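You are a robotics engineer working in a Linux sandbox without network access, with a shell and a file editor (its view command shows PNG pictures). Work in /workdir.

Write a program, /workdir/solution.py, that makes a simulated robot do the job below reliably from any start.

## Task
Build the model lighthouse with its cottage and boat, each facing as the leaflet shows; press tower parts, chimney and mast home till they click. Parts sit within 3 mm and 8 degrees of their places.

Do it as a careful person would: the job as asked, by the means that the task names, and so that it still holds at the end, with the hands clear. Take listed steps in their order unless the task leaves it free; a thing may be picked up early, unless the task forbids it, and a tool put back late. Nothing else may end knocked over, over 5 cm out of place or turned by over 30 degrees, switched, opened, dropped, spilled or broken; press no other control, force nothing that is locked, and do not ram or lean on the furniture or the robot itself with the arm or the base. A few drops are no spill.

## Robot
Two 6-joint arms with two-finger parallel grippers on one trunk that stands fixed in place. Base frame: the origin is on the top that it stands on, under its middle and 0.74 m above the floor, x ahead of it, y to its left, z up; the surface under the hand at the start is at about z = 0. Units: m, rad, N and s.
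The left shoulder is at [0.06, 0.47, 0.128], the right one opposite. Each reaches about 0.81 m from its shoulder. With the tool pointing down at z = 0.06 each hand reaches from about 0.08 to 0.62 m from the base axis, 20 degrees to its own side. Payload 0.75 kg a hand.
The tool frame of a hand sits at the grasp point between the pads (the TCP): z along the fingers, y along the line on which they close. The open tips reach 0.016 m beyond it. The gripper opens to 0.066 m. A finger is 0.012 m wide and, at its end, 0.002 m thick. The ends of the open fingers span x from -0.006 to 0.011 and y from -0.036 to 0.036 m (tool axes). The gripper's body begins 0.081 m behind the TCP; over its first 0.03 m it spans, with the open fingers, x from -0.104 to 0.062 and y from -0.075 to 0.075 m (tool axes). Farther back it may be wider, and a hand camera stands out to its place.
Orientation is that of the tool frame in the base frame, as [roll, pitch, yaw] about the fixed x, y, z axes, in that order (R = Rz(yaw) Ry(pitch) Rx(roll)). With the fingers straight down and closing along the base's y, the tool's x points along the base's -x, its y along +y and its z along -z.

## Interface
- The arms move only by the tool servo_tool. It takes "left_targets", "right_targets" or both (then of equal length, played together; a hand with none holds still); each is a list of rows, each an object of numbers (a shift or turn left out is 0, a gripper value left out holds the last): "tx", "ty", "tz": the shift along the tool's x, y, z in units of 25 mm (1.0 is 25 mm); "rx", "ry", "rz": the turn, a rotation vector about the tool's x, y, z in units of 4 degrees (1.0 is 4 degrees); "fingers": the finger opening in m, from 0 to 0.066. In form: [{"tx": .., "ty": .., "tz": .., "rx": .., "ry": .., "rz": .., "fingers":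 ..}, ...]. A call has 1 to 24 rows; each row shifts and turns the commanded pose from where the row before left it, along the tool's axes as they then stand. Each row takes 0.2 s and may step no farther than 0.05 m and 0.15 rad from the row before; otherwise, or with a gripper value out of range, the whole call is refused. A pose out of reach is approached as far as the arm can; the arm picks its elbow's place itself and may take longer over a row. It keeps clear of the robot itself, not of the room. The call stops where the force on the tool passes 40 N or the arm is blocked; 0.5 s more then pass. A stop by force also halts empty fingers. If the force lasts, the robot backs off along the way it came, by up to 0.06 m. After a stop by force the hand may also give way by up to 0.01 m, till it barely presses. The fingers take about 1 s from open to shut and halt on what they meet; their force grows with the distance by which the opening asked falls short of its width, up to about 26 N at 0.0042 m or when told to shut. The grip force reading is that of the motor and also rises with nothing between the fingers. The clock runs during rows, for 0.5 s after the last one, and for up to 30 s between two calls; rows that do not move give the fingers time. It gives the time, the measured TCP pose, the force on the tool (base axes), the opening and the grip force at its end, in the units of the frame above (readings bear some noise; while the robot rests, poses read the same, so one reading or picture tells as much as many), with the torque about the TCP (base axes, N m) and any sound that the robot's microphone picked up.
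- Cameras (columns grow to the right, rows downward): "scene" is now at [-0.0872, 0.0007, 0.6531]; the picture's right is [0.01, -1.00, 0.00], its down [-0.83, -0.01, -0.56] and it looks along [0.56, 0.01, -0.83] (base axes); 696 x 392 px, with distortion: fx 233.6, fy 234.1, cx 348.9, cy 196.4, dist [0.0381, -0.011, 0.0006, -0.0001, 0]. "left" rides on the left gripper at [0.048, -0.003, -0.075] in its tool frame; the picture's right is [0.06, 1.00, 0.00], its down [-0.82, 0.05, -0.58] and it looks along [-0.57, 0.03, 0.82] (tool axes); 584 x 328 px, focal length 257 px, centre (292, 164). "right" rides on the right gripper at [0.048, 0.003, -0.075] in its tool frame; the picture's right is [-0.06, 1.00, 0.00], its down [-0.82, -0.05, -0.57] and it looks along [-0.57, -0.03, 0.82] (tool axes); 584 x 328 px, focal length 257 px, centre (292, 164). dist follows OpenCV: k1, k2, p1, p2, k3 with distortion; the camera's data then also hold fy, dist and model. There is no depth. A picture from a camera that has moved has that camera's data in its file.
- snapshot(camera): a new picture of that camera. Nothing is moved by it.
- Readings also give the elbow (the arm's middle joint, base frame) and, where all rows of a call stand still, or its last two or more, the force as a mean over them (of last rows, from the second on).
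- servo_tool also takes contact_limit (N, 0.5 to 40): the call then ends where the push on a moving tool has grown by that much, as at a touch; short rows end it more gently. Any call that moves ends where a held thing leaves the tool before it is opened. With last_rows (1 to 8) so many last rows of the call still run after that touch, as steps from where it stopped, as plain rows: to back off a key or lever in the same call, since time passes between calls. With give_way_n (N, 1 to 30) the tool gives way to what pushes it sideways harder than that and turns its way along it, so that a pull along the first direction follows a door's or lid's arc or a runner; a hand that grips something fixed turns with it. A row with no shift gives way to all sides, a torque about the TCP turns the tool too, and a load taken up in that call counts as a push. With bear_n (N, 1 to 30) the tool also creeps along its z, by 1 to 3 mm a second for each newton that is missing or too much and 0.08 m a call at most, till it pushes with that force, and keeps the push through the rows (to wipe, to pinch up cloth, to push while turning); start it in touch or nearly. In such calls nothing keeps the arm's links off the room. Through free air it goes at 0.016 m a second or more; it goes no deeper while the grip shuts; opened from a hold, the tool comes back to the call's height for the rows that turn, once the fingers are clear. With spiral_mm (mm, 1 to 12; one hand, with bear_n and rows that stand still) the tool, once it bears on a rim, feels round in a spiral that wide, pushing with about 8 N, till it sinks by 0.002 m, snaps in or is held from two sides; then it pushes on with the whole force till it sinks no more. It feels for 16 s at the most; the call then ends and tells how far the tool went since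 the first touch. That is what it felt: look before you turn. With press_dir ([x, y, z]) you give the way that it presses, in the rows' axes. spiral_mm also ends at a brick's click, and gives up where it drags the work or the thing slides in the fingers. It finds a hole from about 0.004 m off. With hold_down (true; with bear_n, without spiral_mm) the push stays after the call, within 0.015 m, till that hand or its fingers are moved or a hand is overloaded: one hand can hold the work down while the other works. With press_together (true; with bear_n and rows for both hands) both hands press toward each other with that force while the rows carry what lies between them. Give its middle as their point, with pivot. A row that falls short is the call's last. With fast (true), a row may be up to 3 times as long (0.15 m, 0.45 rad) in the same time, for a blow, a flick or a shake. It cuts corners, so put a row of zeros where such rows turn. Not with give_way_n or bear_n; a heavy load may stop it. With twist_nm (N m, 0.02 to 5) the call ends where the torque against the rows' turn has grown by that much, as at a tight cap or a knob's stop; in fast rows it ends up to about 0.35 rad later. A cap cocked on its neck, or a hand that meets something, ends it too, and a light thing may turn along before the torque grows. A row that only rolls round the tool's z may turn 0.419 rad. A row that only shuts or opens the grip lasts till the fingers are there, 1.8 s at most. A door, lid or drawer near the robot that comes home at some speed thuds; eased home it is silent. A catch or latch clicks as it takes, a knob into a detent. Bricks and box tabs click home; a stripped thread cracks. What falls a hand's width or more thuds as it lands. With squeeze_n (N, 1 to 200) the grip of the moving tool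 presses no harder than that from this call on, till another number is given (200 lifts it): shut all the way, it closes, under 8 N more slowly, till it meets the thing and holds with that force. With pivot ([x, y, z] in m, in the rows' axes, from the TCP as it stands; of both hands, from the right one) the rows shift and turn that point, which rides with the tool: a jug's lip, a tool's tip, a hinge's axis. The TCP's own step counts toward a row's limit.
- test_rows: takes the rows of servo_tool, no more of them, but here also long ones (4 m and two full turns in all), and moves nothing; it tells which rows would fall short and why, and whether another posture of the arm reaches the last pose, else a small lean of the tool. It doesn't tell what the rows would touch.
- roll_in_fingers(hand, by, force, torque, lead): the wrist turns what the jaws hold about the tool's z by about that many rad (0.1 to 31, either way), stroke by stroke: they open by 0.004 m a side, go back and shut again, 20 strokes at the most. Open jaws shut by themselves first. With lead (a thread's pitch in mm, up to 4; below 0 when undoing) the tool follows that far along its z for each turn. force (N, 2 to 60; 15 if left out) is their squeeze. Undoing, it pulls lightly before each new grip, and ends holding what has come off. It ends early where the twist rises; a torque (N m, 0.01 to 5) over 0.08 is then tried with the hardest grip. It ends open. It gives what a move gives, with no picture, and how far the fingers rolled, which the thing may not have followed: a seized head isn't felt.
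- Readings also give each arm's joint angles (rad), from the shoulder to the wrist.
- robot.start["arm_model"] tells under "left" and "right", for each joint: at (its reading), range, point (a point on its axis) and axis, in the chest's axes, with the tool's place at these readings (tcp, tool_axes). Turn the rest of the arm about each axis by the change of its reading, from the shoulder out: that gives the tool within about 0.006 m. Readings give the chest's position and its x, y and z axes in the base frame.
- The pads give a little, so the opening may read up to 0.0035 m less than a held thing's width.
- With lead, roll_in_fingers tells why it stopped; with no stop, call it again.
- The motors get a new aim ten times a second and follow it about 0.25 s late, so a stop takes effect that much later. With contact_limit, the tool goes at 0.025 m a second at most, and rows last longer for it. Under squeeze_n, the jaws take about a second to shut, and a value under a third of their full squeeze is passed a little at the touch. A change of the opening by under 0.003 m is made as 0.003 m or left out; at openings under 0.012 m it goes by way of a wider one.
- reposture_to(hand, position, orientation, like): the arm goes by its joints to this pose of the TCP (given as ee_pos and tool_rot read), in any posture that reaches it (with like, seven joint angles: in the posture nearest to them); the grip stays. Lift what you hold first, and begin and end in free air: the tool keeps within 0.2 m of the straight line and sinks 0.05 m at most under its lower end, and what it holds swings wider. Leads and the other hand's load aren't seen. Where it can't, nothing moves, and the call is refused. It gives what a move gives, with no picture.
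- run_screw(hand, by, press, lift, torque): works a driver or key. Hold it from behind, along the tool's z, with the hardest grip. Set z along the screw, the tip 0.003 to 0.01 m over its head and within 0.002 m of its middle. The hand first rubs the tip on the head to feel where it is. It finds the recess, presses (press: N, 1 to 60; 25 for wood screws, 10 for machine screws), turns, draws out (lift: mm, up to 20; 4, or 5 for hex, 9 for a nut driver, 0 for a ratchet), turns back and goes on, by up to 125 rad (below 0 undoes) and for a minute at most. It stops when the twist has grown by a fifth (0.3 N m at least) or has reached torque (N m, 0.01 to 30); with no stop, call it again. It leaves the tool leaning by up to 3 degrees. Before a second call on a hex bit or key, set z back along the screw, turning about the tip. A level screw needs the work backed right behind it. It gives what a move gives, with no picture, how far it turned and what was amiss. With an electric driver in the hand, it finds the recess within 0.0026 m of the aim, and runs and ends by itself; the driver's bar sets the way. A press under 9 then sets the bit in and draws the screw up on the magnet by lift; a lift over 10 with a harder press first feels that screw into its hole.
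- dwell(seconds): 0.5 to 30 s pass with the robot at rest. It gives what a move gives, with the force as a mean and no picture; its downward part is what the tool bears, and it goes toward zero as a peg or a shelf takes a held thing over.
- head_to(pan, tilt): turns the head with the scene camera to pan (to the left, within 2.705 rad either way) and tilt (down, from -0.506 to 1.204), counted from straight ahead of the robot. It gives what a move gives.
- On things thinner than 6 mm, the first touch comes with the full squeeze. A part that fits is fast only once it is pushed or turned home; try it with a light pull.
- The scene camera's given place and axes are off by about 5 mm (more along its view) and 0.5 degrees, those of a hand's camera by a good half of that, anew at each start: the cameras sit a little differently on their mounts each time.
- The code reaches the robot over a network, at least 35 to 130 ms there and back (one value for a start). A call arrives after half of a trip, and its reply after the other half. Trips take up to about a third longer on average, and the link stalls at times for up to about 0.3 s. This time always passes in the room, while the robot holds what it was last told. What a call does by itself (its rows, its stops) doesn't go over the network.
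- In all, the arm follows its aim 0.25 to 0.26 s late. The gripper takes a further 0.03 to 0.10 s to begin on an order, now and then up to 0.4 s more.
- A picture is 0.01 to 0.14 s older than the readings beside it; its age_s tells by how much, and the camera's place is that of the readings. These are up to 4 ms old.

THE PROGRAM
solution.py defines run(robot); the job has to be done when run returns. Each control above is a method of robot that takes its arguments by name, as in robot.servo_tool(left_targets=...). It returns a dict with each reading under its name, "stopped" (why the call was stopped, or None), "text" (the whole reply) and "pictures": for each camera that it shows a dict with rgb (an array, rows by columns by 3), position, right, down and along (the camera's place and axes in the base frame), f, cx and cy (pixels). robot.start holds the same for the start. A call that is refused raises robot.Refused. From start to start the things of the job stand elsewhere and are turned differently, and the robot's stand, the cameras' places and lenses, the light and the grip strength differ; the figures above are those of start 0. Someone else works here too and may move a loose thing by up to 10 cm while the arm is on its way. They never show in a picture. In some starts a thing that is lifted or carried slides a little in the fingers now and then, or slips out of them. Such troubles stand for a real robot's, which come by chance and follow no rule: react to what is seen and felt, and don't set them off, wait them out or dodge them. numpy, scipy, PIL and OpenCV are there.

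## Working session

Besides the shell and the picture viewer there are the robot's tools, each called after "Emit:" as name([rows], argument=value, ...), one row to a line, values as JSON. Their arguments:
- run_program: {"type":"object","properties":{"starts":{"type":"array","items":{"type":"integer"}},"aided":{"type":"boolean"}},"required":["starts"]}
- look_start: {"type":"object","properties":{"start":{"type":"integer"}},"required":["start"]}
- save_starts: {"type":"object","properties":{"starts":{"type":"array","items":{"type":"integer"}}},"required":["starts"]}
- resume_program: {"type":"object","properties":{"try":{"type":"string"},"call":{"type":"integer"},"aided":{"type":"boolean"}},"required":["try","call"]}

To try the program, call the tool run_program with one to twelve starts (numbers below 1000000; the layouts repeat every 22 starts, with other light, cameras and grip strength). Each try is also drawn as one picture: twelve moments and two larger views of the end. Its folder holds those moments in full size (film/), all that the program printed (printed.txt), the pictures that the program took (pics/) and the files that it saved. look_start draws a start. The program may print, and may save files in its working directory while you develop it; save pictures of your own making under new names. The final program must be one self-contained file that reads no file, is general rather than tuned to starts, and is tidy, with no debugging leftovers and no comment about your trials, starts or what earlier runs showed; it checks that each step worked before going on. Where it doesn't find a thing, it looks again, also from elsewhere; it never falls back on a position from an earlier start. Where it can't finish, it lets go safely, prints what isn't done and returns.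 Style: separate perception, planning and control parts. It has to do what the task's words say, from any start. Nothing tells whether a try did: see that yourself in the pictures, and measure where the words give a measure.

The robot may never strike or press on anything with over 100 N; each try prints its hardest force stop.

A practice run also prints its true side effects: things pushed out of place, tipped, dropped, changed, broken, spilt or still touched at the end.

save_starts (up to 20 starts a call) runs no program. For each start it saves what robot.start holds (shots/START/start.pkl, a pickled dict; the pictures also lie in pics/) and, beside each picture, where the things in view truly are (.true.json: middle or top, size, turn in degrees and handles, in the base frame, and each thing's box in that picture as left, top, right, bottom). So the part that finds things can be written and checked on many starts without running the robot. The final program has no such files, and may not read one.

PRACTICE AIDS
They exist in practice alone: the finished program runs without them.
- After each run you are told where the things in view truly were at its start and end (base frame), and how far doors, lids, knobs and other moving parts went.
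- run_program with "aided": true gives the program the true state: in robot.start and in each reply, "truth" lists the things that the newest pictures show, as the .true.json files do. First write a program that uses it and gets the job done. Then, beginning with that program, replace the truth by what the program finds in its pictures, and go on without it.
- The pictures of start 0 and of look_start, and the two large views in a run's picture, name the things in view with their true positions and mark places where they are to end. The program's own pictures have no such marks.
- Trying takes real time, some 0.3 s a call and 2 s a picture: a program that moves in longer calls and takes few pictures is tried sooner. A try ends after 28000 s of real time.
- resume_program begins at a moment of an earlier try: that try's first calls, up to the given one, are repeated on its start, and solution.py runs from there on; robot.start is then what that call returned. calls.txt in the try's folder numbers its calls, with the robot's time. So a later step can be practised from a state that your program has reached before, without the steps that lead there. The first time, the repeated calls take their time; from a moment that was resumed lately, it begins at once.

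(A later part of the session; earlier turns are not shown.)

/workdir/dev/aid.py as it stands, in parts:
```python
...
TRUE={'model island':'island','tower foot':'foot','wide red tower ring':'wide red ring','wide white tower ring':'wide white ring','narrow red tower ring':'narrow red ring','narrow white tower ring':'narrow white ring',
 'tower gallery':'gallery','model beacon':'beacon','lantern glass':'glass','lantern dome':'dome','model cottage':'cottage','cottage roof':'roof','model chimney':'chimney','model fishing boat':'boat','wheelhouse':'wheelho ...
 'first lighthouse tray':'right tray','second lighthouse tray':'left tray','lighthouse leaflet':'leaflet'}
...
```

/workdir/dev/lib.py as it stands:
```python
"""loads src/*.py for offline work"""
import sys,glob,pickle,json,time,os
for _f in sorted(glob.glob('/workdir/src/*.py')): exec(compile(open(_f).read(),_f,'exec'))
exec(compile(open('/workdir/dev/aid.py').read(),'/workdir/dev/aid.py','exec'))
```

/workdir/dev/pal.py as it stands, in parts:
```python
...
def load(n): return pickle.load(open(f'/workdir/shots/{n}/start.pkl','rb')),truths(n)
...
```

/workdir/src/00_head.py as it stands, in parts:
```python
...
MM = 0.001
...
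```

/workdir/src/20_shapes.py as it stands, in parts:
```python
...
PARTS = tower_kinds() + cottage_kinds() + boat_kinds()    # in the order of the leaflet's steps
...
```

```bash
cd /workdir && awk '/^== 320/,/^== 420/' runs/024_start1/log.txt | sed -n 25,140p | cut -c1-170; cat dev/t28.py
```

```text
    346 travel e[-1.0 -1.0 -0.6] lag 3 -11 -2 -7 -9 6 F -8 -8 -5 op 52.3 
  look 347 r galle 0.72 nwr 0.68  err[-0.4 -0.4 1.5] tilt 1/1
    348 creep e[-0.2 -1.0 3.2] lag 2 -1 -9 -2 1 3 F 1 1 4 op 52.3  rel[-12.5 -12.7 51.9] tilt 0.5
    349 creep e[0.2 -0.6 -3.7] lag 1 -7 -12 1 -1 0 F -12 -11 -8 op 52.3  rel[-8.2 -8.5 36.8] tilt 0.5
    350 creep e[0.2 -0.6 -2.2] lag 1 -10 -6 3 -8 0 F -3 -2 0 op 52.3  rel[-4.0 -4.6 30.1] tilt 0.5
    351 creep e[-0.7 -1.1 -0.2] lag 1 -7 -9 3 -11 1 F -9 -8 -3 op 52.3  rel[-0.8 -1.2 23.8] tilt 0.4
  look 352 r galle 0.72 nwr 0.80  err[-0.5 0.0 0.8] tilt 1/1
    353 creep e[0.3 0.9 0.5] lag 1 -5 -14 2 1 3 F 4 5 6 op 52.3  rel[0.4 1.0 21.9] tilt 0.4
    354 creep e[0.2 1.0 -1.4] lag 0 -4 -21 1 10 2 F 2 1 1 op 52.3  rel[0.3 1.0 17.3] tilt 0.3
    355 creep e[-0.7 1.4 1.1] lag 0 -5 -16 -3 6 2 F 4 3 5 op 52.3  rel[-0.7 1.5 17.1] tilt 0.4
  look 356 r galle 0.72 nwr 0.83  err[-1.2 0.6 1.0] tilt 1/0
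    357 lower0 e[-0.6 -0.2 -0.7] lag -1 -2 -15 -1 8 2 F 2 2 5 op 52.3  rel[-0.9 1.3 16.3] tilt 0.2
    358 lower3 e[0.3 -2.2 -6.7] lag 0 -6 -13 2 -1 -1 F -13 -11 -7 op 52.3  rel[-0.8 -1.1 9.7] tilt 1.2
    359 lower0 e[0.3 0.6 -1.6] lag -1 -5 -12 3 -1 -2 F -10 -8 -4 op 52.3  rel[-0.6 -0.6 8.0] tilt 1.3
    360 lower0 e[0.5 0.7 -2.6] lag -1 -8 -9 2 -2 -1 F -12 -10 -6 op 52.3  rel[-0.1 0.1 5.5] tilt 1.6
  !! 361  pop
    361 press3 e[0.9 0.8 -2.9] lag 0 -2 -5 1 3 0 F 1 2 5 op 52.3  rel[0.8 0.9 2.5] tilt 1.7
  !! 362  pop
    362 press3 e[0.1 -0.3 -0.5] lag 0 2 -6 3 7 -2 F -6 -6 3 op 52.3  rel[0.9 0.5 2.0] tilt 1.7
  !! 363  snap, snap
    363 press6 e[-1.0 0.3 -1.4] lag -1 4 0 2 8 -2 F -4 -4 6 op 52.3  rel[-0.2 0.8 0.6] tilt 2.2
    364 press9 e[-0.5 -0.5 -0.2] lag -1 12 4 3 11 -2 F -4 -3 8 op 52.3  rel[-0.8 0.3 0.5] tilt 2.4
    365 press12 e[-0.2 -0.4 -0.1] lag 0 17 7 0 15 -1 F 1 1 16 op 52.3  rel[-1.0 -0.1 0.4] tilt 2.5
    366 press15 e[-0.5 -0.9 -0.0] lag 0 25 5 -1 23 0 F 8 8 22 op 52.3  rel[-1.6 -1.0 0.4] tilt 2.6
    367 press18 e[-0.4 -0.4 0.0] lag 0 25 12 -1 19 0 F -2 -2 13 op 52.3  rel[-2.0 -1.5 0.4] tilt 2.8
    368 press18 e[0.2 0.1 -0.0] lag 0 25 13 -1 12 0 F 3 2 19 op 52.3  rel[-1.8 -1.4 0.4] tilt 2.8
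    369 press18 e[0.1 0.1 -0.0] lag 0 26 15 -1 6 0 F -5 -5 14 op 52.3  rel[-1.7 -1.3 0.4] tilt 2.8
    370 press18 e[0.5 0.4 -0.1] lag 0 25 16 -1 3 0 F -10 -9 11 op 52.3  rel[-1.2 -0.9 0.3] tilt 2.7
    371 press21 e[0.1 0.3 -0.3] lag 0 32 16 1 12 -2 F -8 -7 15 op 52.3  rel[-1.0 -0.6 0.1] tilt 2.6
    372 press24 e[-0.1 -0.2 -0.1] lag 0 35 22 2 15 -1 F -6 -6 18 op 52.1  rel[-1.2 -0.8 -0.1] tilt 2.7
    373 press27 e[0.1 -0.6 -1.9] lag 0 42 18 0 24 4 F 6 5 28 op 52.3  rel[-1.1 -1.5 -2.0] tilt 2.8
    374 press27 e[-0.6 0.3 -4.7] lag 0 36 13 -2 22 2 F -8 -8 15 op 52.1  rel[-1.8 -1.2 -6.7] tilt 3.3
    375 press27 e[-0.1 -0.1 -0.3] lag 0 41 12 -3 19 2 F -9 -8 17 op 52.1  rel[-1.9 -1.3 -7.0] tilt 3.4
    376 press27 e[0.6 0.5 -0.1] lag 0 35 22 -3 8 2 F -13 -13 16 op 52.1  rel[-1.4 -0.8 -7.1] tilt 3.5
    377 press30 e[0.0 0.1 -24.8] lag 0 9 21 0 1 4 F 3 1 14 op 46.8  rel[-1.9 -1.3 -31.8] tilt 6.4
    378 press30 e[-0.1 -0.6 -21.2] lag 0 20 5 0 9 5 F 2 3 17 op 41.3  rel[-2.4 -2.3 -52.9] tilt 8.5
    379 press30 e[1.7 1.4 0.5] lag 1 39 15 -2 4 7 F -14 -12 18 op 41.3  rel[-0.6 -0.8 -52.4] tilt 8.2
    380 press33 e[0.3 -0.0 0.0] lag 1 50 18 -1 10 7 F -6 -6 26 op 41.3  rel[-0.3 -0.8 -52.4] tilt 8.1
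  pressed None
    381 cmd e[0.6 0.7 0.2] lag 0 -22 -1 1 0 0 F 3 2 3 op 41.3  rel[0.4 -0.1 -52.2] tilt 8.0
    382 press3 e[0.1 0.3 0.2] lag -1 1 -3 5 -1 -1 F -7 -7 4 op 41.3  rel[0.5 0.1 -52.0] tilt 8.0
    383 press6 e[0.3 0.2 -0.1] lag -1 4 4 3 1 0 F -10 -8 5 op 41.3  rel[0.8 0.3 -52.1] tilt 8.0
    384 press9 e[0.0 -0.0 -0.1] lag -1 12 7 3 6 0 F -1 -1 12 op 41.3  rel[0.8 0.3 -52.2] tilt 8.0
    385 press12 e[0.0 -0.0 -0.3] lag -1 17 9 3 13 0 F -1 -2 14 op 41.3  rel[0.8 0.3 -52.5] tilt 8.0
    386 press15 e[-0.2 -0.2 -0.1] lag -1 21 14 4 16 0 F 0 -0 17 op 41.3  rel[0.6 0.1 -52.6] tilt 8.2
    387 press18 e[-1.9 -1.4 -0.6] lag -1 27 18 2 8 0 F -7 -6 17 op 41.3  rel[-1.5 -1.4 -53.2] tilt 8.8
    388 press18 e[0.0 -0.0 -0.1] lag -1 26 18 2 2 0 F -3 -2 19 op 41.3  rel[-1.5 -1.4 -53.3] tilt 8.8
    389 press18 e[0.3 0.3 0.0] lag -1 26 18 0 0 1 F 1 2 21 op 41.3  rel[-1.2 -1.1 -53.3] tilt 8.7
    390 press21 e[1.0 0.8 0.2] lag 0 30 21 0 7 2 F 5 3 25 op 41.3  rel[-0.1 -0.2 -53.1] tilt 8.4
    391 press24 e[-0.0 -0.1 -0.0] lag -1 35 28 1 9 1 F -8 -6 21 op 41.3  rel[-0.1 -0.3 -53.1] tilt 8.5
    392 press27 e[-0.4 -0.3 -0.2] lag -1 42 28 1 15 3 F -7 -6 25 op 41.3  rel[-0.6 -0.7 -53.3] tilt 8.6
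    393 press30 e[-0.7 -0.1 -0.1] lag -1 47 30 0 17 4 F 2 2 32 op 41.3  rel[-1.3 -0.8 -53.4] tilt 8.7
    394 press33 e[-0.5 -0.5 -0.3] lag -1 51 32 -2 17 5 F -4 -3 30 op 41.3  rel[-1.8 -1.3 -53.8] tilt 8.9
    395 press33 e[-0.1 -0.6 -0.2] lag -1 51 31 -2 9 6 F -6 -5 30 op 41.3  rel[-2.0 -1.9 -54.0] tilt 9.0
    396 press33 e[0.2 0.2 0.1] lag -1 49 33 -1 0 2 F -15 -14 23 op 41.3  rel[-1.8 -1.7 -53.9] tilt 9.0
    397 press33 e[0.6 0.9 0.2] lag -2 49 35 -1 -3 3 F -12 -11 26 op 41.3  rel[-1.1 -0.8 -53.7] tilt 8.7
  pressed None
    398 cmd e[0.4 0.9 -0.6] lag 0 -22 -2 -1 0 2 F 10 9 6 op 41.3  rel[-0.7 0.1 -54.3] tilt 8.7
    399 press3 e[0.3 0.2 0.2] lag 0 2 -6 1 1 0 F -12 -11 3 op 41.3  rel[-0.4 0.4 -54.1] tilt 8.6
    400 press6 e[-0.0 -0.0 0.1] lag 0 5 1 1 2 0 F -11 -10 4 op 41.0  rel[-0.4 0.3 -54.0] tilt 8.7
    401 press9 e[-0.1 0.0 0.0] lag 0 12 4 0 8 0 F -9 -9 8 op 41.0  rel[-0.5 0.3 -54.0] tilt 8.7
    402 press12 e[-0.1 -0.2 -0.0] lag 0 15 11 1 8 0 F 0 1 16 op 41.0  rel[-0.6 0.1 -54.1] tilt 8.9
    403 press15 e[-0.2 -0.2 -0.0] lag 0 21 15 1 10 0 F -8 -7 14 op 41.0  rel[-0.9 -0.1 -54.1] tilt 9.0
    404 press18 e[-0.3 -0.6 0.1] lag 0 26 22 1 9 0 F -8 -7 17 op 41.0  rel[-1.2 -0.8 -53.9] tilt 9.2
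    405 press21 e[-0.2 -0.1 -0.1] lag 0 32 23 0 14 1 F 7 6 28 op 41.0  rel[-1.4 -0.9 -54.0] tilt 9.2
    406 press24 e[-0.6 -0.6 -0.3] lag 1 35 28 -2 12 1 F -5 -7 22 op 41.0  rel[-2.1 -1.5 -54.3] tilt 9.5
    407 press24 e[-0.0 -0.0 0.1] lag 1 34 32 -2 2 1 F -11 -12 20 op 41.0  rel[-2.2 -1.5 -54.2] tilt 9.6
    408 press24 e[0.2 0.2 -0.0] lag 1 35 34 -2 -3 1 F -16 -13 19 op 41.0  rel[-2.0 -1.3 -54.2] tilt 9.6
  !! 409  pop
    409 press27 e[1.2 1.0 -0.1] lag 1 41 33 -2 9 3 F 1 1 30 op 41.0  rel[-0.6 -0.3 -54.3] tilt 9.1
  !! 410  snap
    410 press30 e[-0.4 0.1 -0.0] lag 0 46 37 0 14 3 F -6 -6 29 op 41.0  rel[-1.0 -0.2 -54.3] tilt 9.1
    411 press33 e[-0.5 -0.8 -1.2] lag 0 52 35 1 19 4 F 3 3 34 op 40.8  rel[-1.5 -1.0 -55.5] tilt 9.4
  pressed None
    412 cmd e[-0.2 -0.3 -0.9] lag 1 -21 -4 -3 -3 4 F 12 11 7 op 40.8  rel[-1.8 -1.4 -56.3] tilt 9.6
    413 cmd e[0.1 0.2 -0.0] lag 0 -20 -4 0 0 0 F 5 6 3 op 40.8  rel[-1.7 -1.2 -56.3] tilt 9.6
    414 grip e[-0.1 0.1 -0.3] lag 0 -20 -5 0 0 2 F 7 8 4 op 62.9 
    415 creep e[-1.3 -1.0 -5.1] lag 0 -20 -19 0 3 3 F -6 -6 -6 op 62.9 
    416 creep e[-0.5 -0.5 2.4] lag 0 -20 -4 -1 -10 5 F -10 -8 -5 op 62.9 
    417 creep e[0.4 0.3 -0.0] lag 0 -19 -11 -2 0 3 F -9 -8 -6 op 62.9 
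    418 creep e[0.3 -0.3 -0.3] lag 1 -6 -15 -1 3 2 F -14 -13 -6 op 62.9 
  look 420 r islan 0.91 nwr 0.97 nrr 0.95 wwr 0.89 galle 0.76  err[0.4 0.0 0.6] tilt 0/0
  sits gallery True [0.1 0.1 0.3 | 0.4 -0.3 -0.0]
  accept [0.1 0.1 0.3 | 0.4 -0.3 -0.0] owed 1
== 420 pick beacon right exact w15 lean 35 at [ 0.652 -0.287  0.035] q [ 0.35  0.7   1.28 -0.2   0.63  0.27]
exec(open('/workdir/dev/lib.py').read())
import re
for run in sys.argv[1:]:
    start,L=pickle.load(open(f'/workdir/runs/{run}/log.pkl','rb')); L=[l for l in L if l[2] is not None]; last=None
    for i,(n,kw,r) in enumerate(L[:700]):
        if r.get('heard'): print('   ',i+1,r['heard'])
        T={TRUE.get(t['name']):t for t in r.get('truth') or []}
        if n=='snapshot':
            z={k.name:(T[k.name]['foot_top_z'][0],T[k.name]['tilt']) for k in PARTS[:9] if k.name in T and norm(np.array(T[k.name]['centre'][:2])-(.495,-.085))<.035 and T[k.name]['foot_top_z'][0]<k.seat[2]*MM+.25}
            z={k:v for k,v in z.items() if abs(v[0]-dict(zip([p.name for p in PARTS],np.array([30,68,102,136,170,204,218.5,218,249.6])*MM))[k])<.005}
            if z and z!=last: print(i+1,' '.join('%s %.1f/%d'%(''.join(x[0] for x in k.split()),v[0]/MM,v[1]) for k,v in z.items())); last=z
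    print(T[list(T)[0]])
```

```bash
cd /workdir && sed -i 's/L\[:700\]/L[:int(os.environ.get("N",700))]/; s/^import re/import re,os/' dev/t28.py && N=1130 python3 dev/t28.py 024_start1 | awk '{ if ($2=="pop"||$2=="snap"||$2=="snap,"||$2=="pop,") printf "%s ", $0; else print $0}' | tr -s ' ' | cut -c1-260 | tail -50
```

```text
 87 snap 96 f 30.0/0
 149 snap 158 f 30.0/0 wrr 68.0/0
 204 snap 213 f 30.0/0 wrr 68.0/0 wwr 102.0/0
 255 snap 264 f 30.0/0 wrr 68.0/0 wwr 102.0/0 nrr 136.0/0
 311 snap 320 f 30.0/0 wrr 68.0/0 wwr 102.0/0 nrr 136.0/0 nwr 171.0/0
 361 pop 362 pop 363 snap, snap 409 pop 410 snap 420 f 30.0/0 wrr 68.0/0 wwr 102.0/0 nrr 136.0/0 nwr 170.0/0 g 204.0/0
426 f 30.0/0 wrr 69.0/0 wwr 103.0/0 nrr 138.0/0 nwr 172.0/0 g 206.0/0
 491 pop 496 snap 497 pop 500 snap 505 pop 506 snap 512 pop 516 snap 524 f 30.0/0 wrr 68.0/0 wwr 104.0/0 nrr 138.0/0 nwr 172.0/0 g 206.0/0 b 221.0/0
 548 pop 550 snap 554 pop 557 snap 558 pop 561 snap 566 pop 578 snap 583 pop 584 snap 587 pop 603 f 30.0/0 wrr 68.0/0 wwr 103.0/0 nrr 138.0/0 nwr 172.0/0 g 206.0/0 b 221.0/0
 625 snap 627 pop 631 snap 633 pop 634 snap 644 pop 652 snap 653 pop 663 snap 665 pop 668 snap 677 f 30.0/0 wrr 68.0/0 wwr 104.0/0 nrr 138.0/0 nwr 172.0/0 g 206.0/0 b 221.0/0
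 714 pop 734 snap 736 pop 743 snap 752 pop 755 snap 758 pop 763 snap 797 pop 803 snap 804 pop 812 snap 813 pop 826 snap 828 pop 831 snap 832 pop 834 snap 835 pop 837 snap 868 pop 869 snap 872 pop 877 snap 885 pop 889 snap 890 pop 891 snap 892 pop 901 snap 904 
 1071 snap 1074 pop 1077 snap 1079 pop 1081 snap 1094 pop 1097 snap, pop 1101 pop 1102 pop, snap 1108 snap 1109 pop 1114 snap 1120 f 30.0/0 wrr 68.0/0
{'name': 'model island', 'centre': [0.505, 0.001, 0.02], 'size': [0.24, 0.15, 0.04], 'yaw': 94.0, 'tilt': 0, 'foot_top_z': [0.0, 0.04]}
```

```bash
cd /workdir && grep -n -i "heard\|snap\b\|pop" runs/024_start1/calls.txt | sed -n 1,14p | cut -c1-260; ls runs/024_start1 | grep -v '^v\|^ck' ; cat runs/024_start1/printed.txt | tail -40 | cut -c1-400
```

```text
calls.txt
film
film.png
log.pkl
log.txt
pics
printed.txt
solution.py
there is no free path for the right arm
the beacon doesn't sit in its place
the dome doesn't sit in its place
in command_to
    self.send(self.sweep(self.commanded(), command, 0.005))
    ~~~~~~~~~^^^^^^^^^^^^^^^^^^^^^^^^^^^^^^^^^^^^^^^^^^^^^^
  File "solution.py", line 1883, in send
    reply = self.robot.servo_tool(**{self.side + "_targets": rows})
  File "<string>", line 15, in call
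SystemError: dev cap

calls 1401 real 2971
```

```bash
cd /workdir && cat > dev/t32.py <<'E'
exec(open('/workdir/dev/lib.py').read())
run,a,b=sys.argv[1],int(sys.argv[2]),int(sys.argv[3])
start,L=pickle.load(open(f'/workdir/runs/{run}/log.pkl','rb')); L=[l for l in L if l[2] is not None]
for i,(n,kw,r) in list(enumerate(L))[a-1:b]:
    if r.get('heard'): print('   ',i+1,r['heard'])
    if n!='snapshot' and len(sys.argv)<5: continue
    T={TRUE.get(t['name']):t for t in r.get('truth') or []}
    if 'island' not in T and 'foot' not in T: continue
    print(i+1,n[:4],'t%.0f'%r['time'],' '.join('%s(%.0f,%.0f,%.0f-%.0f/%d)'%(''.join(x[0] for x in k.name.split()),*(np.array(T[k.name]['centre'][:2])/MM),*(np.array(T[k.name]['foot_top_z'])/MM),T[k.name]['tilt']) for k in PARTS[:9] if k.name in T and abs(T[k.name]['centre'][1]+.085)<.04))
E
python3 dev/t32.py 024_start1 310 530 | cut -c1-230
```

```text
    311 snapTraceback (most recent call last):
  File "/workdir/dev/t32.py", line 9, in <module>
    print(i+1,n[:4],'t%.0f'%r['time'],' '.join('%s(%.0f,%.0f,%.0f-%.0f/%d)'%(''.join(x[0] for x in k.name.split()),*(np.array(T[k.name]['centre'][:2])/MM),*(np.array(T[k.name]['foot_top_z'])/MM),T[k.name]['tilt']) for k in PARTS[:9] if k.name in T and abs(T[k.name]['centre'][1]+.085)<.04))
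                            ~^^^^^^^^
KeyError: 'time'
```

```bash
cd /workdir && sed -i "s/r\['time'\]/r.get('time',-1)/" dev/t32.py && python3 dev/t32.py 024_start1 310 530 | cut -c1-230
```

```text
    311 snap
320 snap t-1 f(492,-65,30-78/0) wrr(492,-65,68-112/0) wwr(492,-65,102-146/0) nrr(492,-65,136-180/0) nwr(492,-65,171-215/0)
324 snap t-1 f(492,-65,30-78/0) wrr(492,-65,68-112/0) wwr(492,-65,102-146/0) nrr(492,-65,136-180/0) nwr(492,-65,171-215/0)
327 snap t-1 f(492,-65,30-78/0) wrr(492,-65,68-112/0) wwr(492,-65,102-146/0) nrr(492,-65,136-180/0) nwr(492,-65,171-215/0)
331 snap t-1 f(492,-65,30-78/0) wrr(492,-65,68-112/0) wwr(492,-65,102-146/0) nrr(492,-65,136-180/0) nwr(492,-65,171-215/0)
336 snap t-1 f(492,-65,30-78/0) wrr(492,-65,68-112/0) wwr(492,-65,102-146/0) nrr(492,-65,136-180/0) nwr(492,-65,171-215/0)
344 snap t-1 f(492,-65,30-78/0) wrr(492,-65,68-112/0) wwr(492,-65,102-146/0) nrr(492,-65,136-180/0) nwr(492,-65,171-215/0)
347 snap t-1 f(492,-65,30-78/0) wrr(492,-65,68-112/0) wwr(492,-65,102-146/0) nrr(492,-65,136-180/0) nwr(492,-65,171-215/0) g(475,-81,259-283/1)
352 snap t-1 f(492,-65,30-78/0) wrr(492,-65,68-112/0) wwr(492,-65,102-146/0) nrr(492,-65,136-180/0) nwr(492,-65,171-215/0) g(492,-66,227-250/1)
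356 snap t-1 f(492,-65,30-78/0) wrr(492,-65,68-112/0) wwr(492,-65,102-146/0) nrr(492,-65,136-180/0) nwr(492,-65,171-215/0) g(493,-64,220-243/1)
    361 pop
    362 pop
    363 snap, snap
    409 pop
    410 snap
420 snap t-1 f(492,-65,30-78/0) wrr(492,-65,68-112/0) wwr(492,-65,102-146/0) nrr(492,-65,136-180/0) nwr(492,-65,170-214/0) g(492,-65,204-226/0)
426 snap t-1 f(492,-65,30-78/0) wrr(492,-65,69-113/0) wwr(492,-65,103-147/0) nrr(492,-65,138-182/0) nwr(492,-65,172-216/0) g(492,-65,206-228/0)
429 snap t-1 f(492,-65,30-78/0) wrr(492,-65,69-113/0) wwr(492,-65,103-147/0) nrr(492,-65,138-182/0) nwr(492,-65,172-216/0) g(492,-65,206-228/0)
434 snap t-1 f(492,-65,30-78/0) wrr(492,-65,69-113/0) wwr(492,-65,103-147/0) nrr(492,-65,138-182/0) nwr(492,-65,172-216/0) g(492,-65,206-228/0)
437 snap t-1 f(492,-65,30-78/0) wrr(492,-65,69-113/0) wwr(492,-65,103-147/0) nrr(492,-65,138-182/0) nwr(492,-65,172-216/0) g(492,-65,206-228/0)
441 snap t-1 f(492,-65,30-78/0) wrr(492,-65,69-113/0) wwr(492,-65,103-147/0) nrr(492,-65,138-182/0) nwr(492,-65,172-216/0) g(492,-65,206-228/0)
446 snap t-1 f(492,-65,30-78/0) wrr(492,-65,69-113/0) wwr(492,-65,103-147/0) nrr(492,-65,138-182/0) nwr(492,-65,172-216/0) g(492,-65,206-228/0)
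454 snap t-1 f(492,-65,30-78/0) wrr(492,-65,69-113/0) wwr(492,-65,103-147/0) nrr(492,-65,138-182/0) nwr(492,-65,172-216/0) g(492,-65,206-228/0)
457 snap t-1 f(492,-65,30-78/0) wrr(492,-65,69-113/0) wwr(492,-65,103-147/0) nrr(492,-65,138-182/0) nwr(492,-65,172-216/0) g(492,-65,206-228/0) b(468,-83,268-296/7)
462 snap t-1 f(492,-65,30-78/0) wrr(492,-65,69-113/0) wwr(492,-65,103-147/0) nrr(492,-65,138-182/0) nwr(492,-65,172-216/0) g(492,-65,206-228/0) b(493,-66,239-265/3)
466 snap t-1 f(492,-65,30-78/0) wrr(492,-65,69-113/0) wwr(492,-65,103-147/0) nrr(492,-65,138-182/0) nwr(492,-65,172-216/0) g(492,-65,206-228/0) b(493,-66,234-260/3)
    491 pop
    496 snap
    497 pop
    500 snap
    505 pop
    506 snap
    512 pop
    516 snap
524 snap t-1 f(492,-65,30-78/0) wrr(492,-65,68-112/0) wwr(492,-66,104-148/0) nrr(492,-66,138-182/0) nwr(492,-66,172-216/0) g(492,-66,206-228/0) b(492,-66,221-246/0)
528 snap t-1 f(492,-65,30-78/0) wrr(492,-65,68-112/0) wwr(492,-66,104-148/0) nrr(492,-66,138-182/0) nwr(492,-66,172-216/0) g(492,-66,206-228/0) b(492,-66,221-246/0)
```

```bash
cd /workdir && python3 dev/t32.py 024_start2 400 730 | cut -c1-230 | awk '{k=$0; sub(/^[0-9]+ /,"",k); if (k!=last) print; last=k}'; awk '/^== 461/,/^== 617/' runs/024_start2/log.txt | sed -n 28,135p | cut -c1-150
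```

```text
    400 snap
409 snap t-1 f(485,-114,30-78/0) wrr(485,-114,68-112/0) wwr(485,-114,102-146/0) nrr(485,-114,136-180/0) nwr(485,-114,170-214/0)
436 snap t-1 f(485,-114,30-78/0) wrr(485,-114,68-112/0) wwr(485,-114,102-146/0) nrr(485,-114,136-180/0) nwr(485,-114,170-214/0) g(471,-125,263-286/1)
441 snap t-1 f(485,-114,30-78/0) wrr(485,-114,68-112/0) wwr(485,-114,102-146/0) nrr(485,-114,136-180/0) nwr(485,-114,170-214/0) g(485,-114,229-252/1)
445 snap t-1 f(485,-114,30-78/0) wrr(485,-114,68-112/0) wwr(485,-114,102-146/0) nrr(485,-114,136-180/0) nwr(485,-114,170-214/0) g(485,-114,219-242/1)
    451 pop
    452 snap, snap
461 snap t-1 f(485,-114,30-78/0) wrr(485,-114,68-112/0) wwr(485,-114,102-146/0) nrr(485,-114,136-180/0) nwr(485,-114,170-214/0) g(485,-114,205-227/0)
493 snap t-1 f(485,-114,30-78/0) wrr(485,-114,68-112/0) wwr(485,-114,102-146/0) nrr(485,-114,136-180/0) nwr(485,-114,170-214/0) g(485,-114,205-227/0) b(484,-113,241-268/2)
497 snap t-1 f(485,-114,30-78/0) wrr(485,-114,68-112/0) wwr(485,-114,102-146/0) nrr(485,-114,136-180/0) nwr(485,-114,170-214/0) g(485,-114,205-227/0) b(485,-114,228-254/3)
    501 pop
    502 snap
    519 pop
    520 snap
    523 pop
542 snap t-1 f(485,-114,30-78/0) wrr(485,-114,68-112/0) wwr(485,-114,102-146/0) nrr(485,-114,136-180/0) nwr(485,-114,170-214/0) g(485,-114,204-226/0) b(484,-114,219-245/0)
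617 snap t-1 f(485,-114,30-78/0) wrr(485,-114,69-113/0) wwr(485,-114,103-147/0) nrr(485,-114,137-182/0) nwr(485,-114,172-216/0) g(485,-114,206-228/0) b(485,-114,221-246/0)
654 snap t-1 f(485,-114,30-78/0) wrr(484,-114,69-113/0) wwr(484,-114,103-147/0) nrr(484,-114,137-182/0) nwr(484,-114,172-216/0) g(484,-114,206-228/0) b(484,-114,221-246/0)
722 snap t-1 f(485,-114,30-78/0) wrr(485,-114,69-113/0) wwr(485,-114,103-147/0) nrr(485,-114,137-182/0) nwr(485,-114,172-216/0) g(485,-114,206-228/0) b(485,-114,221-246/0)
    490 creep e[-0.7 1.1 1.0] lag 0 -16 8 0 -11 0 F 4 5 5 op 13.7  rel[-6.5 -4.2 40.9] tilt 0.1
    491 creep e[-1.0 0.6 0.6] lag 0 -14 5 -1 -10 -1 F 4 4 6 op 13.7  rel[-3.9 -2.0 31.3] tilt 0.1
    492 creep e[-0.3 0.7 -0.7] lag 0 -9 3 -2 -8 -1 F -0 -0 4 op 13.7  rel[-0.3 0.7 20.8] tilt 0.1
  look 493 r beaco 0.71 galle 0.77  err[0.8 0.3 -1.8] tilt 2/0
    494 creep e[0.1 -0.0 -2.4] lag 0 -25 1 -1 -7 0 F 8 9 7 op 13.7  rel[0.0 -0.1 16.4] tilt 0.3
    495 creep e[0.4 0.1 -2.2] lag -1 -32 8 0 -14 -2 F 11 11 7 op 13.7  rel[0.3 -0.1 14.0] tilt 0.4
    496 creep e[0.9 0.3 -6.2] lag -1 -39 4 1 -12 -4 F 16 13 7 op 13.7  rel[0.7 0.1 7.3] tilt 0.7
  look 497 r beaco 0.73 galle 0.80  err[1.1 0.8 -1.6] tilt 3/1
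    498 lower0 e[0.8 -0.1 -7.1] lag 0 -1 -17 1 6 -2 F 1 0 4 op 13.7  rel[1.7 0.4 -0.2] tilt 1.1
    499 press3 e[-0.0 0.1 -1.4] lag 0 -1 -3 1 -4 -2 F -6 -5 3 op 13.7  rel[1.6 0.4 -1.6] tilt 1.4
    500 press6 e[0.1 0.3 -0.0] lag 0 0 11 1 -7 0 F -11 -9 2 op 13.7  rel[1.6 0.6 -1.6] tilt 1.7
  !! 501  pop
    501 press9 e[0.4 0.0 -0.1] lag 1 13 10 0 4 -1 F 5 4 19 op 13.7  rel[2.1 0.8 -1.7] tilt 1.5
  !! 502  snap
    502 press12 e[-0.5 -0.3 -0.2] lag 1 19 8 1 13 -1 F -0 -0 16 op 13.7  rel[1.6 0.5 -1.9] tilt 1.5
    503 press15 e[-0.4 -0.2 -0.2] lag 1 20 11 1 17 0 F -2 -2 15 op 13.7  rel[1.1 0.3 -2.1] tilt 1.6
    504 press18 e[-0.4 -0.5 -0.3] lag 1 24 15 3 18 0 F 2 2 19 op 13.7  rel[0.6 -0.3 -2.4] tilt 1.9
    505 press21 e[-0.4 -0.2 -0.1] lag 1 26 24 5 14 0 F 10 7 25 op 13.7  rel[0.1 -0.6 -2.4] tilt 2.1
    506 press24 e[0.2 0.1 -0.2] lag 3 35 25 1 19 1 F 6 5 30 op 13.7  rel[0.3 -0.4 -2.6] tilt 2.1
    507 press27 e[-0.3 -0.3 -0.2] lag 3 37 31 1 16 1 F -8 -8 18 op 13.7  rel[-0.1 -0.8 -2.8] tilt 2.3
    508 press27 e[0.5 0.2 -0.3] lag 3 38 30 1 15 2 F 10 9 34 op 13.7  rel[0.4 -0.5 -3.1] tilt 2.2
  pressed None
    509 cmd e[-0.3 -0.2 0.5] lag 0 -20 -2 -1 -4 3 F -6 -4 -4 op 13.7  rel[0.1 -0.8 -2.5] tilt 2.3
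    510 press3 e[0.8 0.5 -0.1] lag 0 -6 10 0 -11 0 F -11 -11 -2 op 13.7  rel[0.8 -0.4 -2.6] tilt 2.6
    511 press6 e[0.2 0.3 -0.1] lag 0 8 10 1 -1 0 F -4 -4 11 op 13.7  rel[1.0 -0.0 -2.7] tilt 2.4
    512 press9 e[-0.2 -0.2 -0.1] lag 0 11 13 0 4 1 F -8 -6 8 op 13.7  rel[0.8 -0.2 -2.8] tilt 2.5
    513 press12 e[-0.2 -0.1 -0.1] lag 0 15 17 2 7 0 F -5 -5 12 op 13.7  rel[0.5 -0.3 -2.9] tilt 2.6
    514 press15 e[-0.3 -0.4 -0.2] lag 1 18 24 2 7 0 F -2 -2 15 op 13.7  rel[0.2 -0.7 -3.0] tilt 2.8
    515 press18 e[-0.3 -0.2 -0.1] lag 1 26 26 2 12 1 F -6 -6 13 op 13.7  rel[-0.2 -0.9 -3.1] tilt 2.9
    516 press21 e[0.1 -0.1 0.0] lag 2 29 30 0 17 2 F 1 2 22 op 13.7  rel[-0.1 -1.0 -3.1] tilt 2.9
    517 press24 e[-0.2 -0.1 -0.3] lag 3 33 34 0 20 5 F 1 0 23 op 13.7  rel[-0.4 -1.1 -3.4] tilt 3.0
    518 press27 e[-0.0 0.0 0.0] lag 4 38 38 -3 25 7 F 9 8 30 op 13.7  rel[-0.5 -1.0 -3.3] tilt 3.1
  !! 519 stopped in row 1 (right hand): the force on the tool passed its limit at 40 N (the readings are from after the stop); the commanded pose is n
TROUBLE 519 stopped in row 1 (right hand): the force on the tool passed its limit at 40 N (the readings are from after the stop); the commanded pose i
  pressed None
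  !! 520  snap
    520 cmd e[0.0 0.6 1.3] lag 0 -10 -19 0 15 -1 F 16 14 7 op 13.7  rel[-0.7 -0.5 -1.4] tilt 2.4
    521 press3 e[0.3 0.0 -0.1] lag 0 3 -8 0 3 0 F -10 -8 -8 op 13.7  rel[-0.4 -0.5 -1.5] tilt 2.3
    522 press6 e[-0.4 -0.3 -0.3] lag 1 6 -4 -1 5 1 F -6 -6 -3 op 13.7  rel[-0.8 -0.8 -1.8] tilt 2.5
  !! 523  pop
    523 press9 e[-0.9 -0.5 -0.8] lag 0 9 2 0 2 1 F -7 -6 -2 op 13.7  rel[-1.8 -1.4 -2.5] tilt 2.9
    524 press12 e[0.7 0.7 -0.5] lag 0 17 0 0 16 1 F 10 9 14 op 13.7  rel[-1.0 -0.6 -3.1] tilt 2.6
    525 press15 e[-0.3 -0.5 0.0] lag 1 21 2 0 20 0 F 2 2 9 op 13.7  rel[-1.4 -1.1 -3.0] tilt 2.8
    526 press18 e[-1.0 -1.3 0.4] lag 2 25 9 0 15 1 F 1 0 11 op 13.7  rel[-2.5 -2.5 -2.6] tilt 3.1
    527 press18 e[-0.1 -0.1 -0.0] lag 2 25 7 0 7 0 F -3 -3 7 op 13.7  rel[-2.6 -2.6 -2.6] tilt 3.2
    528 press18 e[0.9 0.7 -0.4] lag 2 21 11 0 2 0 F -6 -6 6 op 13.7  rel[-1.7 -1.9 -3.0] tilt 3.0
    529 press21 e[1.4 1.0 -0.1] lag 3 25 19 0 8 2 F -8 -7 9 op 13.7  rel[-0.3 -0.8 -3.1] tilt 2.8
    530 press24 e[-0.3 -0.2 -0.1] lag 3 30 29 0 6 2 F -1 -2 15 op 13.7  rel[-0.6 -1.1 -3.2] tilt 3.1
    531 press27 e[0.1 0.0 -0.0] lag 3 40 29 0 14 2 F 3 1 21 op 13.7  rel[-0.4 -1.0 -3.2] tilt 3.0
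    532 press30 e[-0.2 -0.2 -0.1] lag 3 42 34 1 17 2 F 4 4 25 op 13.7  rel[-0.7 -1.3 -3.3] tilt 3.1
    533 press33 e[-0.1 -0.1 -0.1] lag 3 47 37 2 21 2 F 7 6 29 op 13.7  rel[-0.8 -1.4 -3.4] tilt 3.1
  pressed None
    534 cmd e[-1.6 -0.5 2.1] lag -1 -13 -8 1 -3 0 F 3 3 -2 op 13.7  rel[-2.4 -1.9 -1.3] tilt 3.1
    535 cmd e[0.4 0.0 2.1] lag 0 -20 1 0 -3 0 F 1 2 -5 op 13.7  rel[-1.9 -1.9 0.8] tilt 2.9
    536 grip e[0.6 -0.2 2.1] lag 0 -20 1 0 -3 0 F 6 5 -1 op 23.5 
    537 creep e[0.4 -0.3 -1.7] lag 1 -2 -19 0 14 1 F -2 -2 -5 op 23.5 
    538 creep e[-0.5 -1.2 8.1] lag 1 9 -13 1 11 3 F -12 -11 -9 op 23.5 
    539 creep e[0.2 -0.4 3.0] lag 1 5 -5 2 6 -4 F -13 -11 -9 op 23.5 
    540 creep e[0.2 -0.5 1.9] lag 2 0 7 2 -4 -4 F -13 -11 -10 op 23.5 
  look 542 r islan 0.95 galle 0.85 beaco 0.75  err[-0.4 -0.0 -0.2] tilt 0/1
  sits beacon True [0.3 -0.1 0.1 | 0.2 -0.6 0.0]
  accept [0.3 -0.1 0.1 | 0.2 -0.6 0.0] owed 2
== 542 pick beacon right exact w15 lean 30 at [ 0.484 -0.119  0.249] q [ 0.72  0.3   1.19 -0.01  1.08 -0.1 ]
    543 grip e[-1.0 -0.6 5.7] lag -3 -3 -1 2 1 -1 F 9 8 9 op 30.7 
    545 travel e[-0.6 -0.8 2.4] lag -4 -21 -9 5 2 -6 F 1 1 -2 op 30.7 
  look 546 r galle 0.81 beaco 0.75  err[-0.5 0.1 -0.3] tilt 0/0
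    547 creep e[-0.2 -1.2 2.1] lag -3 -3 -7 5 -1 -8 F -3 -2 2 op 30.7 
    548 creep e[-0.0 -1.0 -2.9] lag 0 -2 -21 1 7 0 F 3 3 5 op 30.7 
  look 549 r galle 0.82 beaco 0.71  err[-0.5 0.0 -0.4] tilt 0/0
    550 creep e[0.2 -1.1 2.4] lag 0 -2 -9 0 -2 1 F 0 1 4 op 30.7 
    551 creep e[0.9 -1.1 1.8] lag 3 -3 -5 -1 -3 1 F 1 1 5 op 30.7 
    552 creep e[0.3 0.3 1.1] lag 2 -2 -6 -1 0 -1 F 1 0 4 op 30.7 
  look 553 r galle 0.82 beaco 0.56  err[-0.5 -0.0 -0.5] tilt 0/0
    554 creep e[-0.0 0.1 -0.2] lag 0 -27 0 4 -9 -6 F 10 8 5 op 30.7 
    555 creep e[-0.4 0.4 -2.9] lag -1 -30 -3 4 -9 -5 F 13 13 6 op 30.7 
    556 creep e[0.1 0.6 -0.5] lag -1 -34 6 6 -16 -6 F 11 10 5 op 30.7 
    557 creep e[0.3 0.8 -0.6] lag -3 -33 2 9 -9 -11 F 13 12 5 op 30.7 
  look 558 r galle 0.77 beaco 0.60  err[-0.5 0.0 -0.7] tilt 0/0
    559 creep e[-0.1 0.4 0.5] lag -3 -31 -1 7 -4 -9 F 12 10 6 op 30.7 
    560 grip e[-0.2 0.5 -0.1] lag -1 -32 -1 1 -5 3 F 10 10 2 op 13.4 
    561 press3 e[0.5 -0.2 -0.4] lag 0 0 -2 0 -4 1 F -8 -8 0 op 13.4  rel[0.2 -0.1 -0.7] tilt 0.2
    562 press6 e[0.3 0.2 -0.3] lag 1 6 1 -1 5 0 F -6 -5 7 op 13.4  rel[0.5 0.2 -1.0] tilt 0.1
    563 press9 e[-0.2 -0.4 -0.1] lag 1 13 1 0 16 0 F 6 5 17 op 13.4  rel[0.3 -0.2 -1.1] tilt 0.0
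    564 press12 e[-0.5 -0.2 -0.2] lag 1 16 4 0 22 0 F 1 0 12 op 13.4  rel[-0.2 -0.4 -1.3] tilt 0.1
    565 press15 e[-0.3 -0.5 0.1] lag 1 20 8 0 25 0 F 3 1 15 op 13.4  rel[-0.6 -1.0 -1.2] tilt 0.3
    566 press18 e[-1.1 -1.1 0.2] lag 1 25 14 2 21 -1 F -3 -3 15 op 13.4  rel[-1.8 -2.2 -1.0] tilt 0.7
    567 press18 e[-0.0 -0.1 0.0] lag 2 25 14 3 13 -1 F -2 -3 15 op 13.4  rel[-1.8 -2.3 -1.0] tilt 0.7
    568 press18 e[1.3 1.2 -0.3] lag 2 21 15 2 12 -1 F 2 0 18 op 13.4  rel[-0.5 -1.0 -1.3] tilt 0.4
    569 press21 e[0.1 0.2 -0.3] lag 3 28 19 3 20 -1 F 2 0 20 op 13.4  rel[-0.4 -0.8 -1.6] tilt 0.4
    570 press24 e[-0.2 -0.2 0.0] lag 3 33 24 2 24 0 F 8 5 28 op 13.4  rel[-0.7 -1.0 -1.6] tilt 0.5
    571 press27 e[-0.2 0.1 -0.1] lag 3 38 27 1 30 1 F 8 6 29 op 13.4  rel[-0.9 -0.9 -1.7] tilt 0.5
    572 press30 e[-0.5 -0.5 -0.4] lag 6 42 31 -4 31 7 F 6 4 29 op 13.4  rel[-1.5 -1.5 -2.1] tilt 0.8
    573 press30 e[-0.1 -0.1 -0.1] lag 6 43 30 -6 28 7 F 3 1 28 op 13.4  rel[-1.6 -1.6 -2.2] tilt 0.8
    574 press30 e[0.1 -0.1 -0.0] lag 6 43 28 -3 25 6 F 6 2 30 op 13.4  rel[-1.4 -1.7 -2.3] tilt 0.7
    575 press30 e[0.3 0.2 -0.0] lag 6 42 27 -2 23 4 F 7 4 30 op 13.4  rel[-1.0 -1.5 -2.3] tilt 0.6
    576 press33 e[-0.1 -0.0 -0.1] lag 6 46 33 1 24 0 F 1 -1 26 op 13.4  rel[-1.1 -1.6 -2.4] tilt 0.7
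  pressed None
    577 cmd e[-0.4 -0.2 0.9] lag 0 -17 -6 0 0 2 F 3 4 2 op 13.4  rel[-1.5 -1.7 -1.5] tilt 0.6
    578 press3 e[0.3 0.2 -0.2] lag 0 1 -4 -2 0 2 F -8 -7 0 op 13.4  rel[-1.3 -1.5 -1.7] tilt 0.6
    579 press6 e[0.5 0.2 -0.1] lag 1 5 1 -2 6 2 F -6 -5 4 op 13.4  rel[-0.8 -1.3 -1.8] tilt 0.6
    580 press9 e[-0.1 -0.1 -0.1] lag 1 11 5 -2 13 0 F 0 0 11 op 13.4  rel[-0.9 -1.4 -1.9] tilt 0.7
    581 press12 e[-0.7 -0.6 -0.1] lag 1 15 12 -1 12 0 F -2 -2 11 op 13.4  rel[-1.7 -2.1 -2.0] tilt 1.0
    582 press15 e[0.2 0.3 0.0] lag 1 17 21 -3 15 2 F 5 5 20 op 13.4  rel[-1.6 -1.8 -2.0] tilt 1.2
    583 press18 e[-0.1 -0.1 -0.1] lag 1 26 21 -4 26 2 F 3 3 21 op 13.4  rel[-1.6 -1.9 -2.1] tilt 1.1
    584 press21 e[-0.1 -0.2 -0.1] lag 1 29 24 -2 33 3 F 4 1 21 op 13.4  rel[-1.7 -2.1 -2.2] tilt 1.1
    585 press24 e[-1.2 -1.5 -0.0] lag 3 34 30 -4 29 6 F 2 0 23 op 13.4  rel[-3.0 -3.7 -2.2] tilt 1.6
    586 press24 e[-0.7 -0.8 0.1] lag 3 34 30 -3 17 3 F 4 2 26 op 13.4  rel[-3.7 -4.6 -2.1] tilt 1.8
    587 press24 e[0.1 0.1 0.0] lag 3 33 30 -2 6 3 F 4 2 27 op 13.4  rel[-3.6 -4.5 -2.1] tilt 1.8
```

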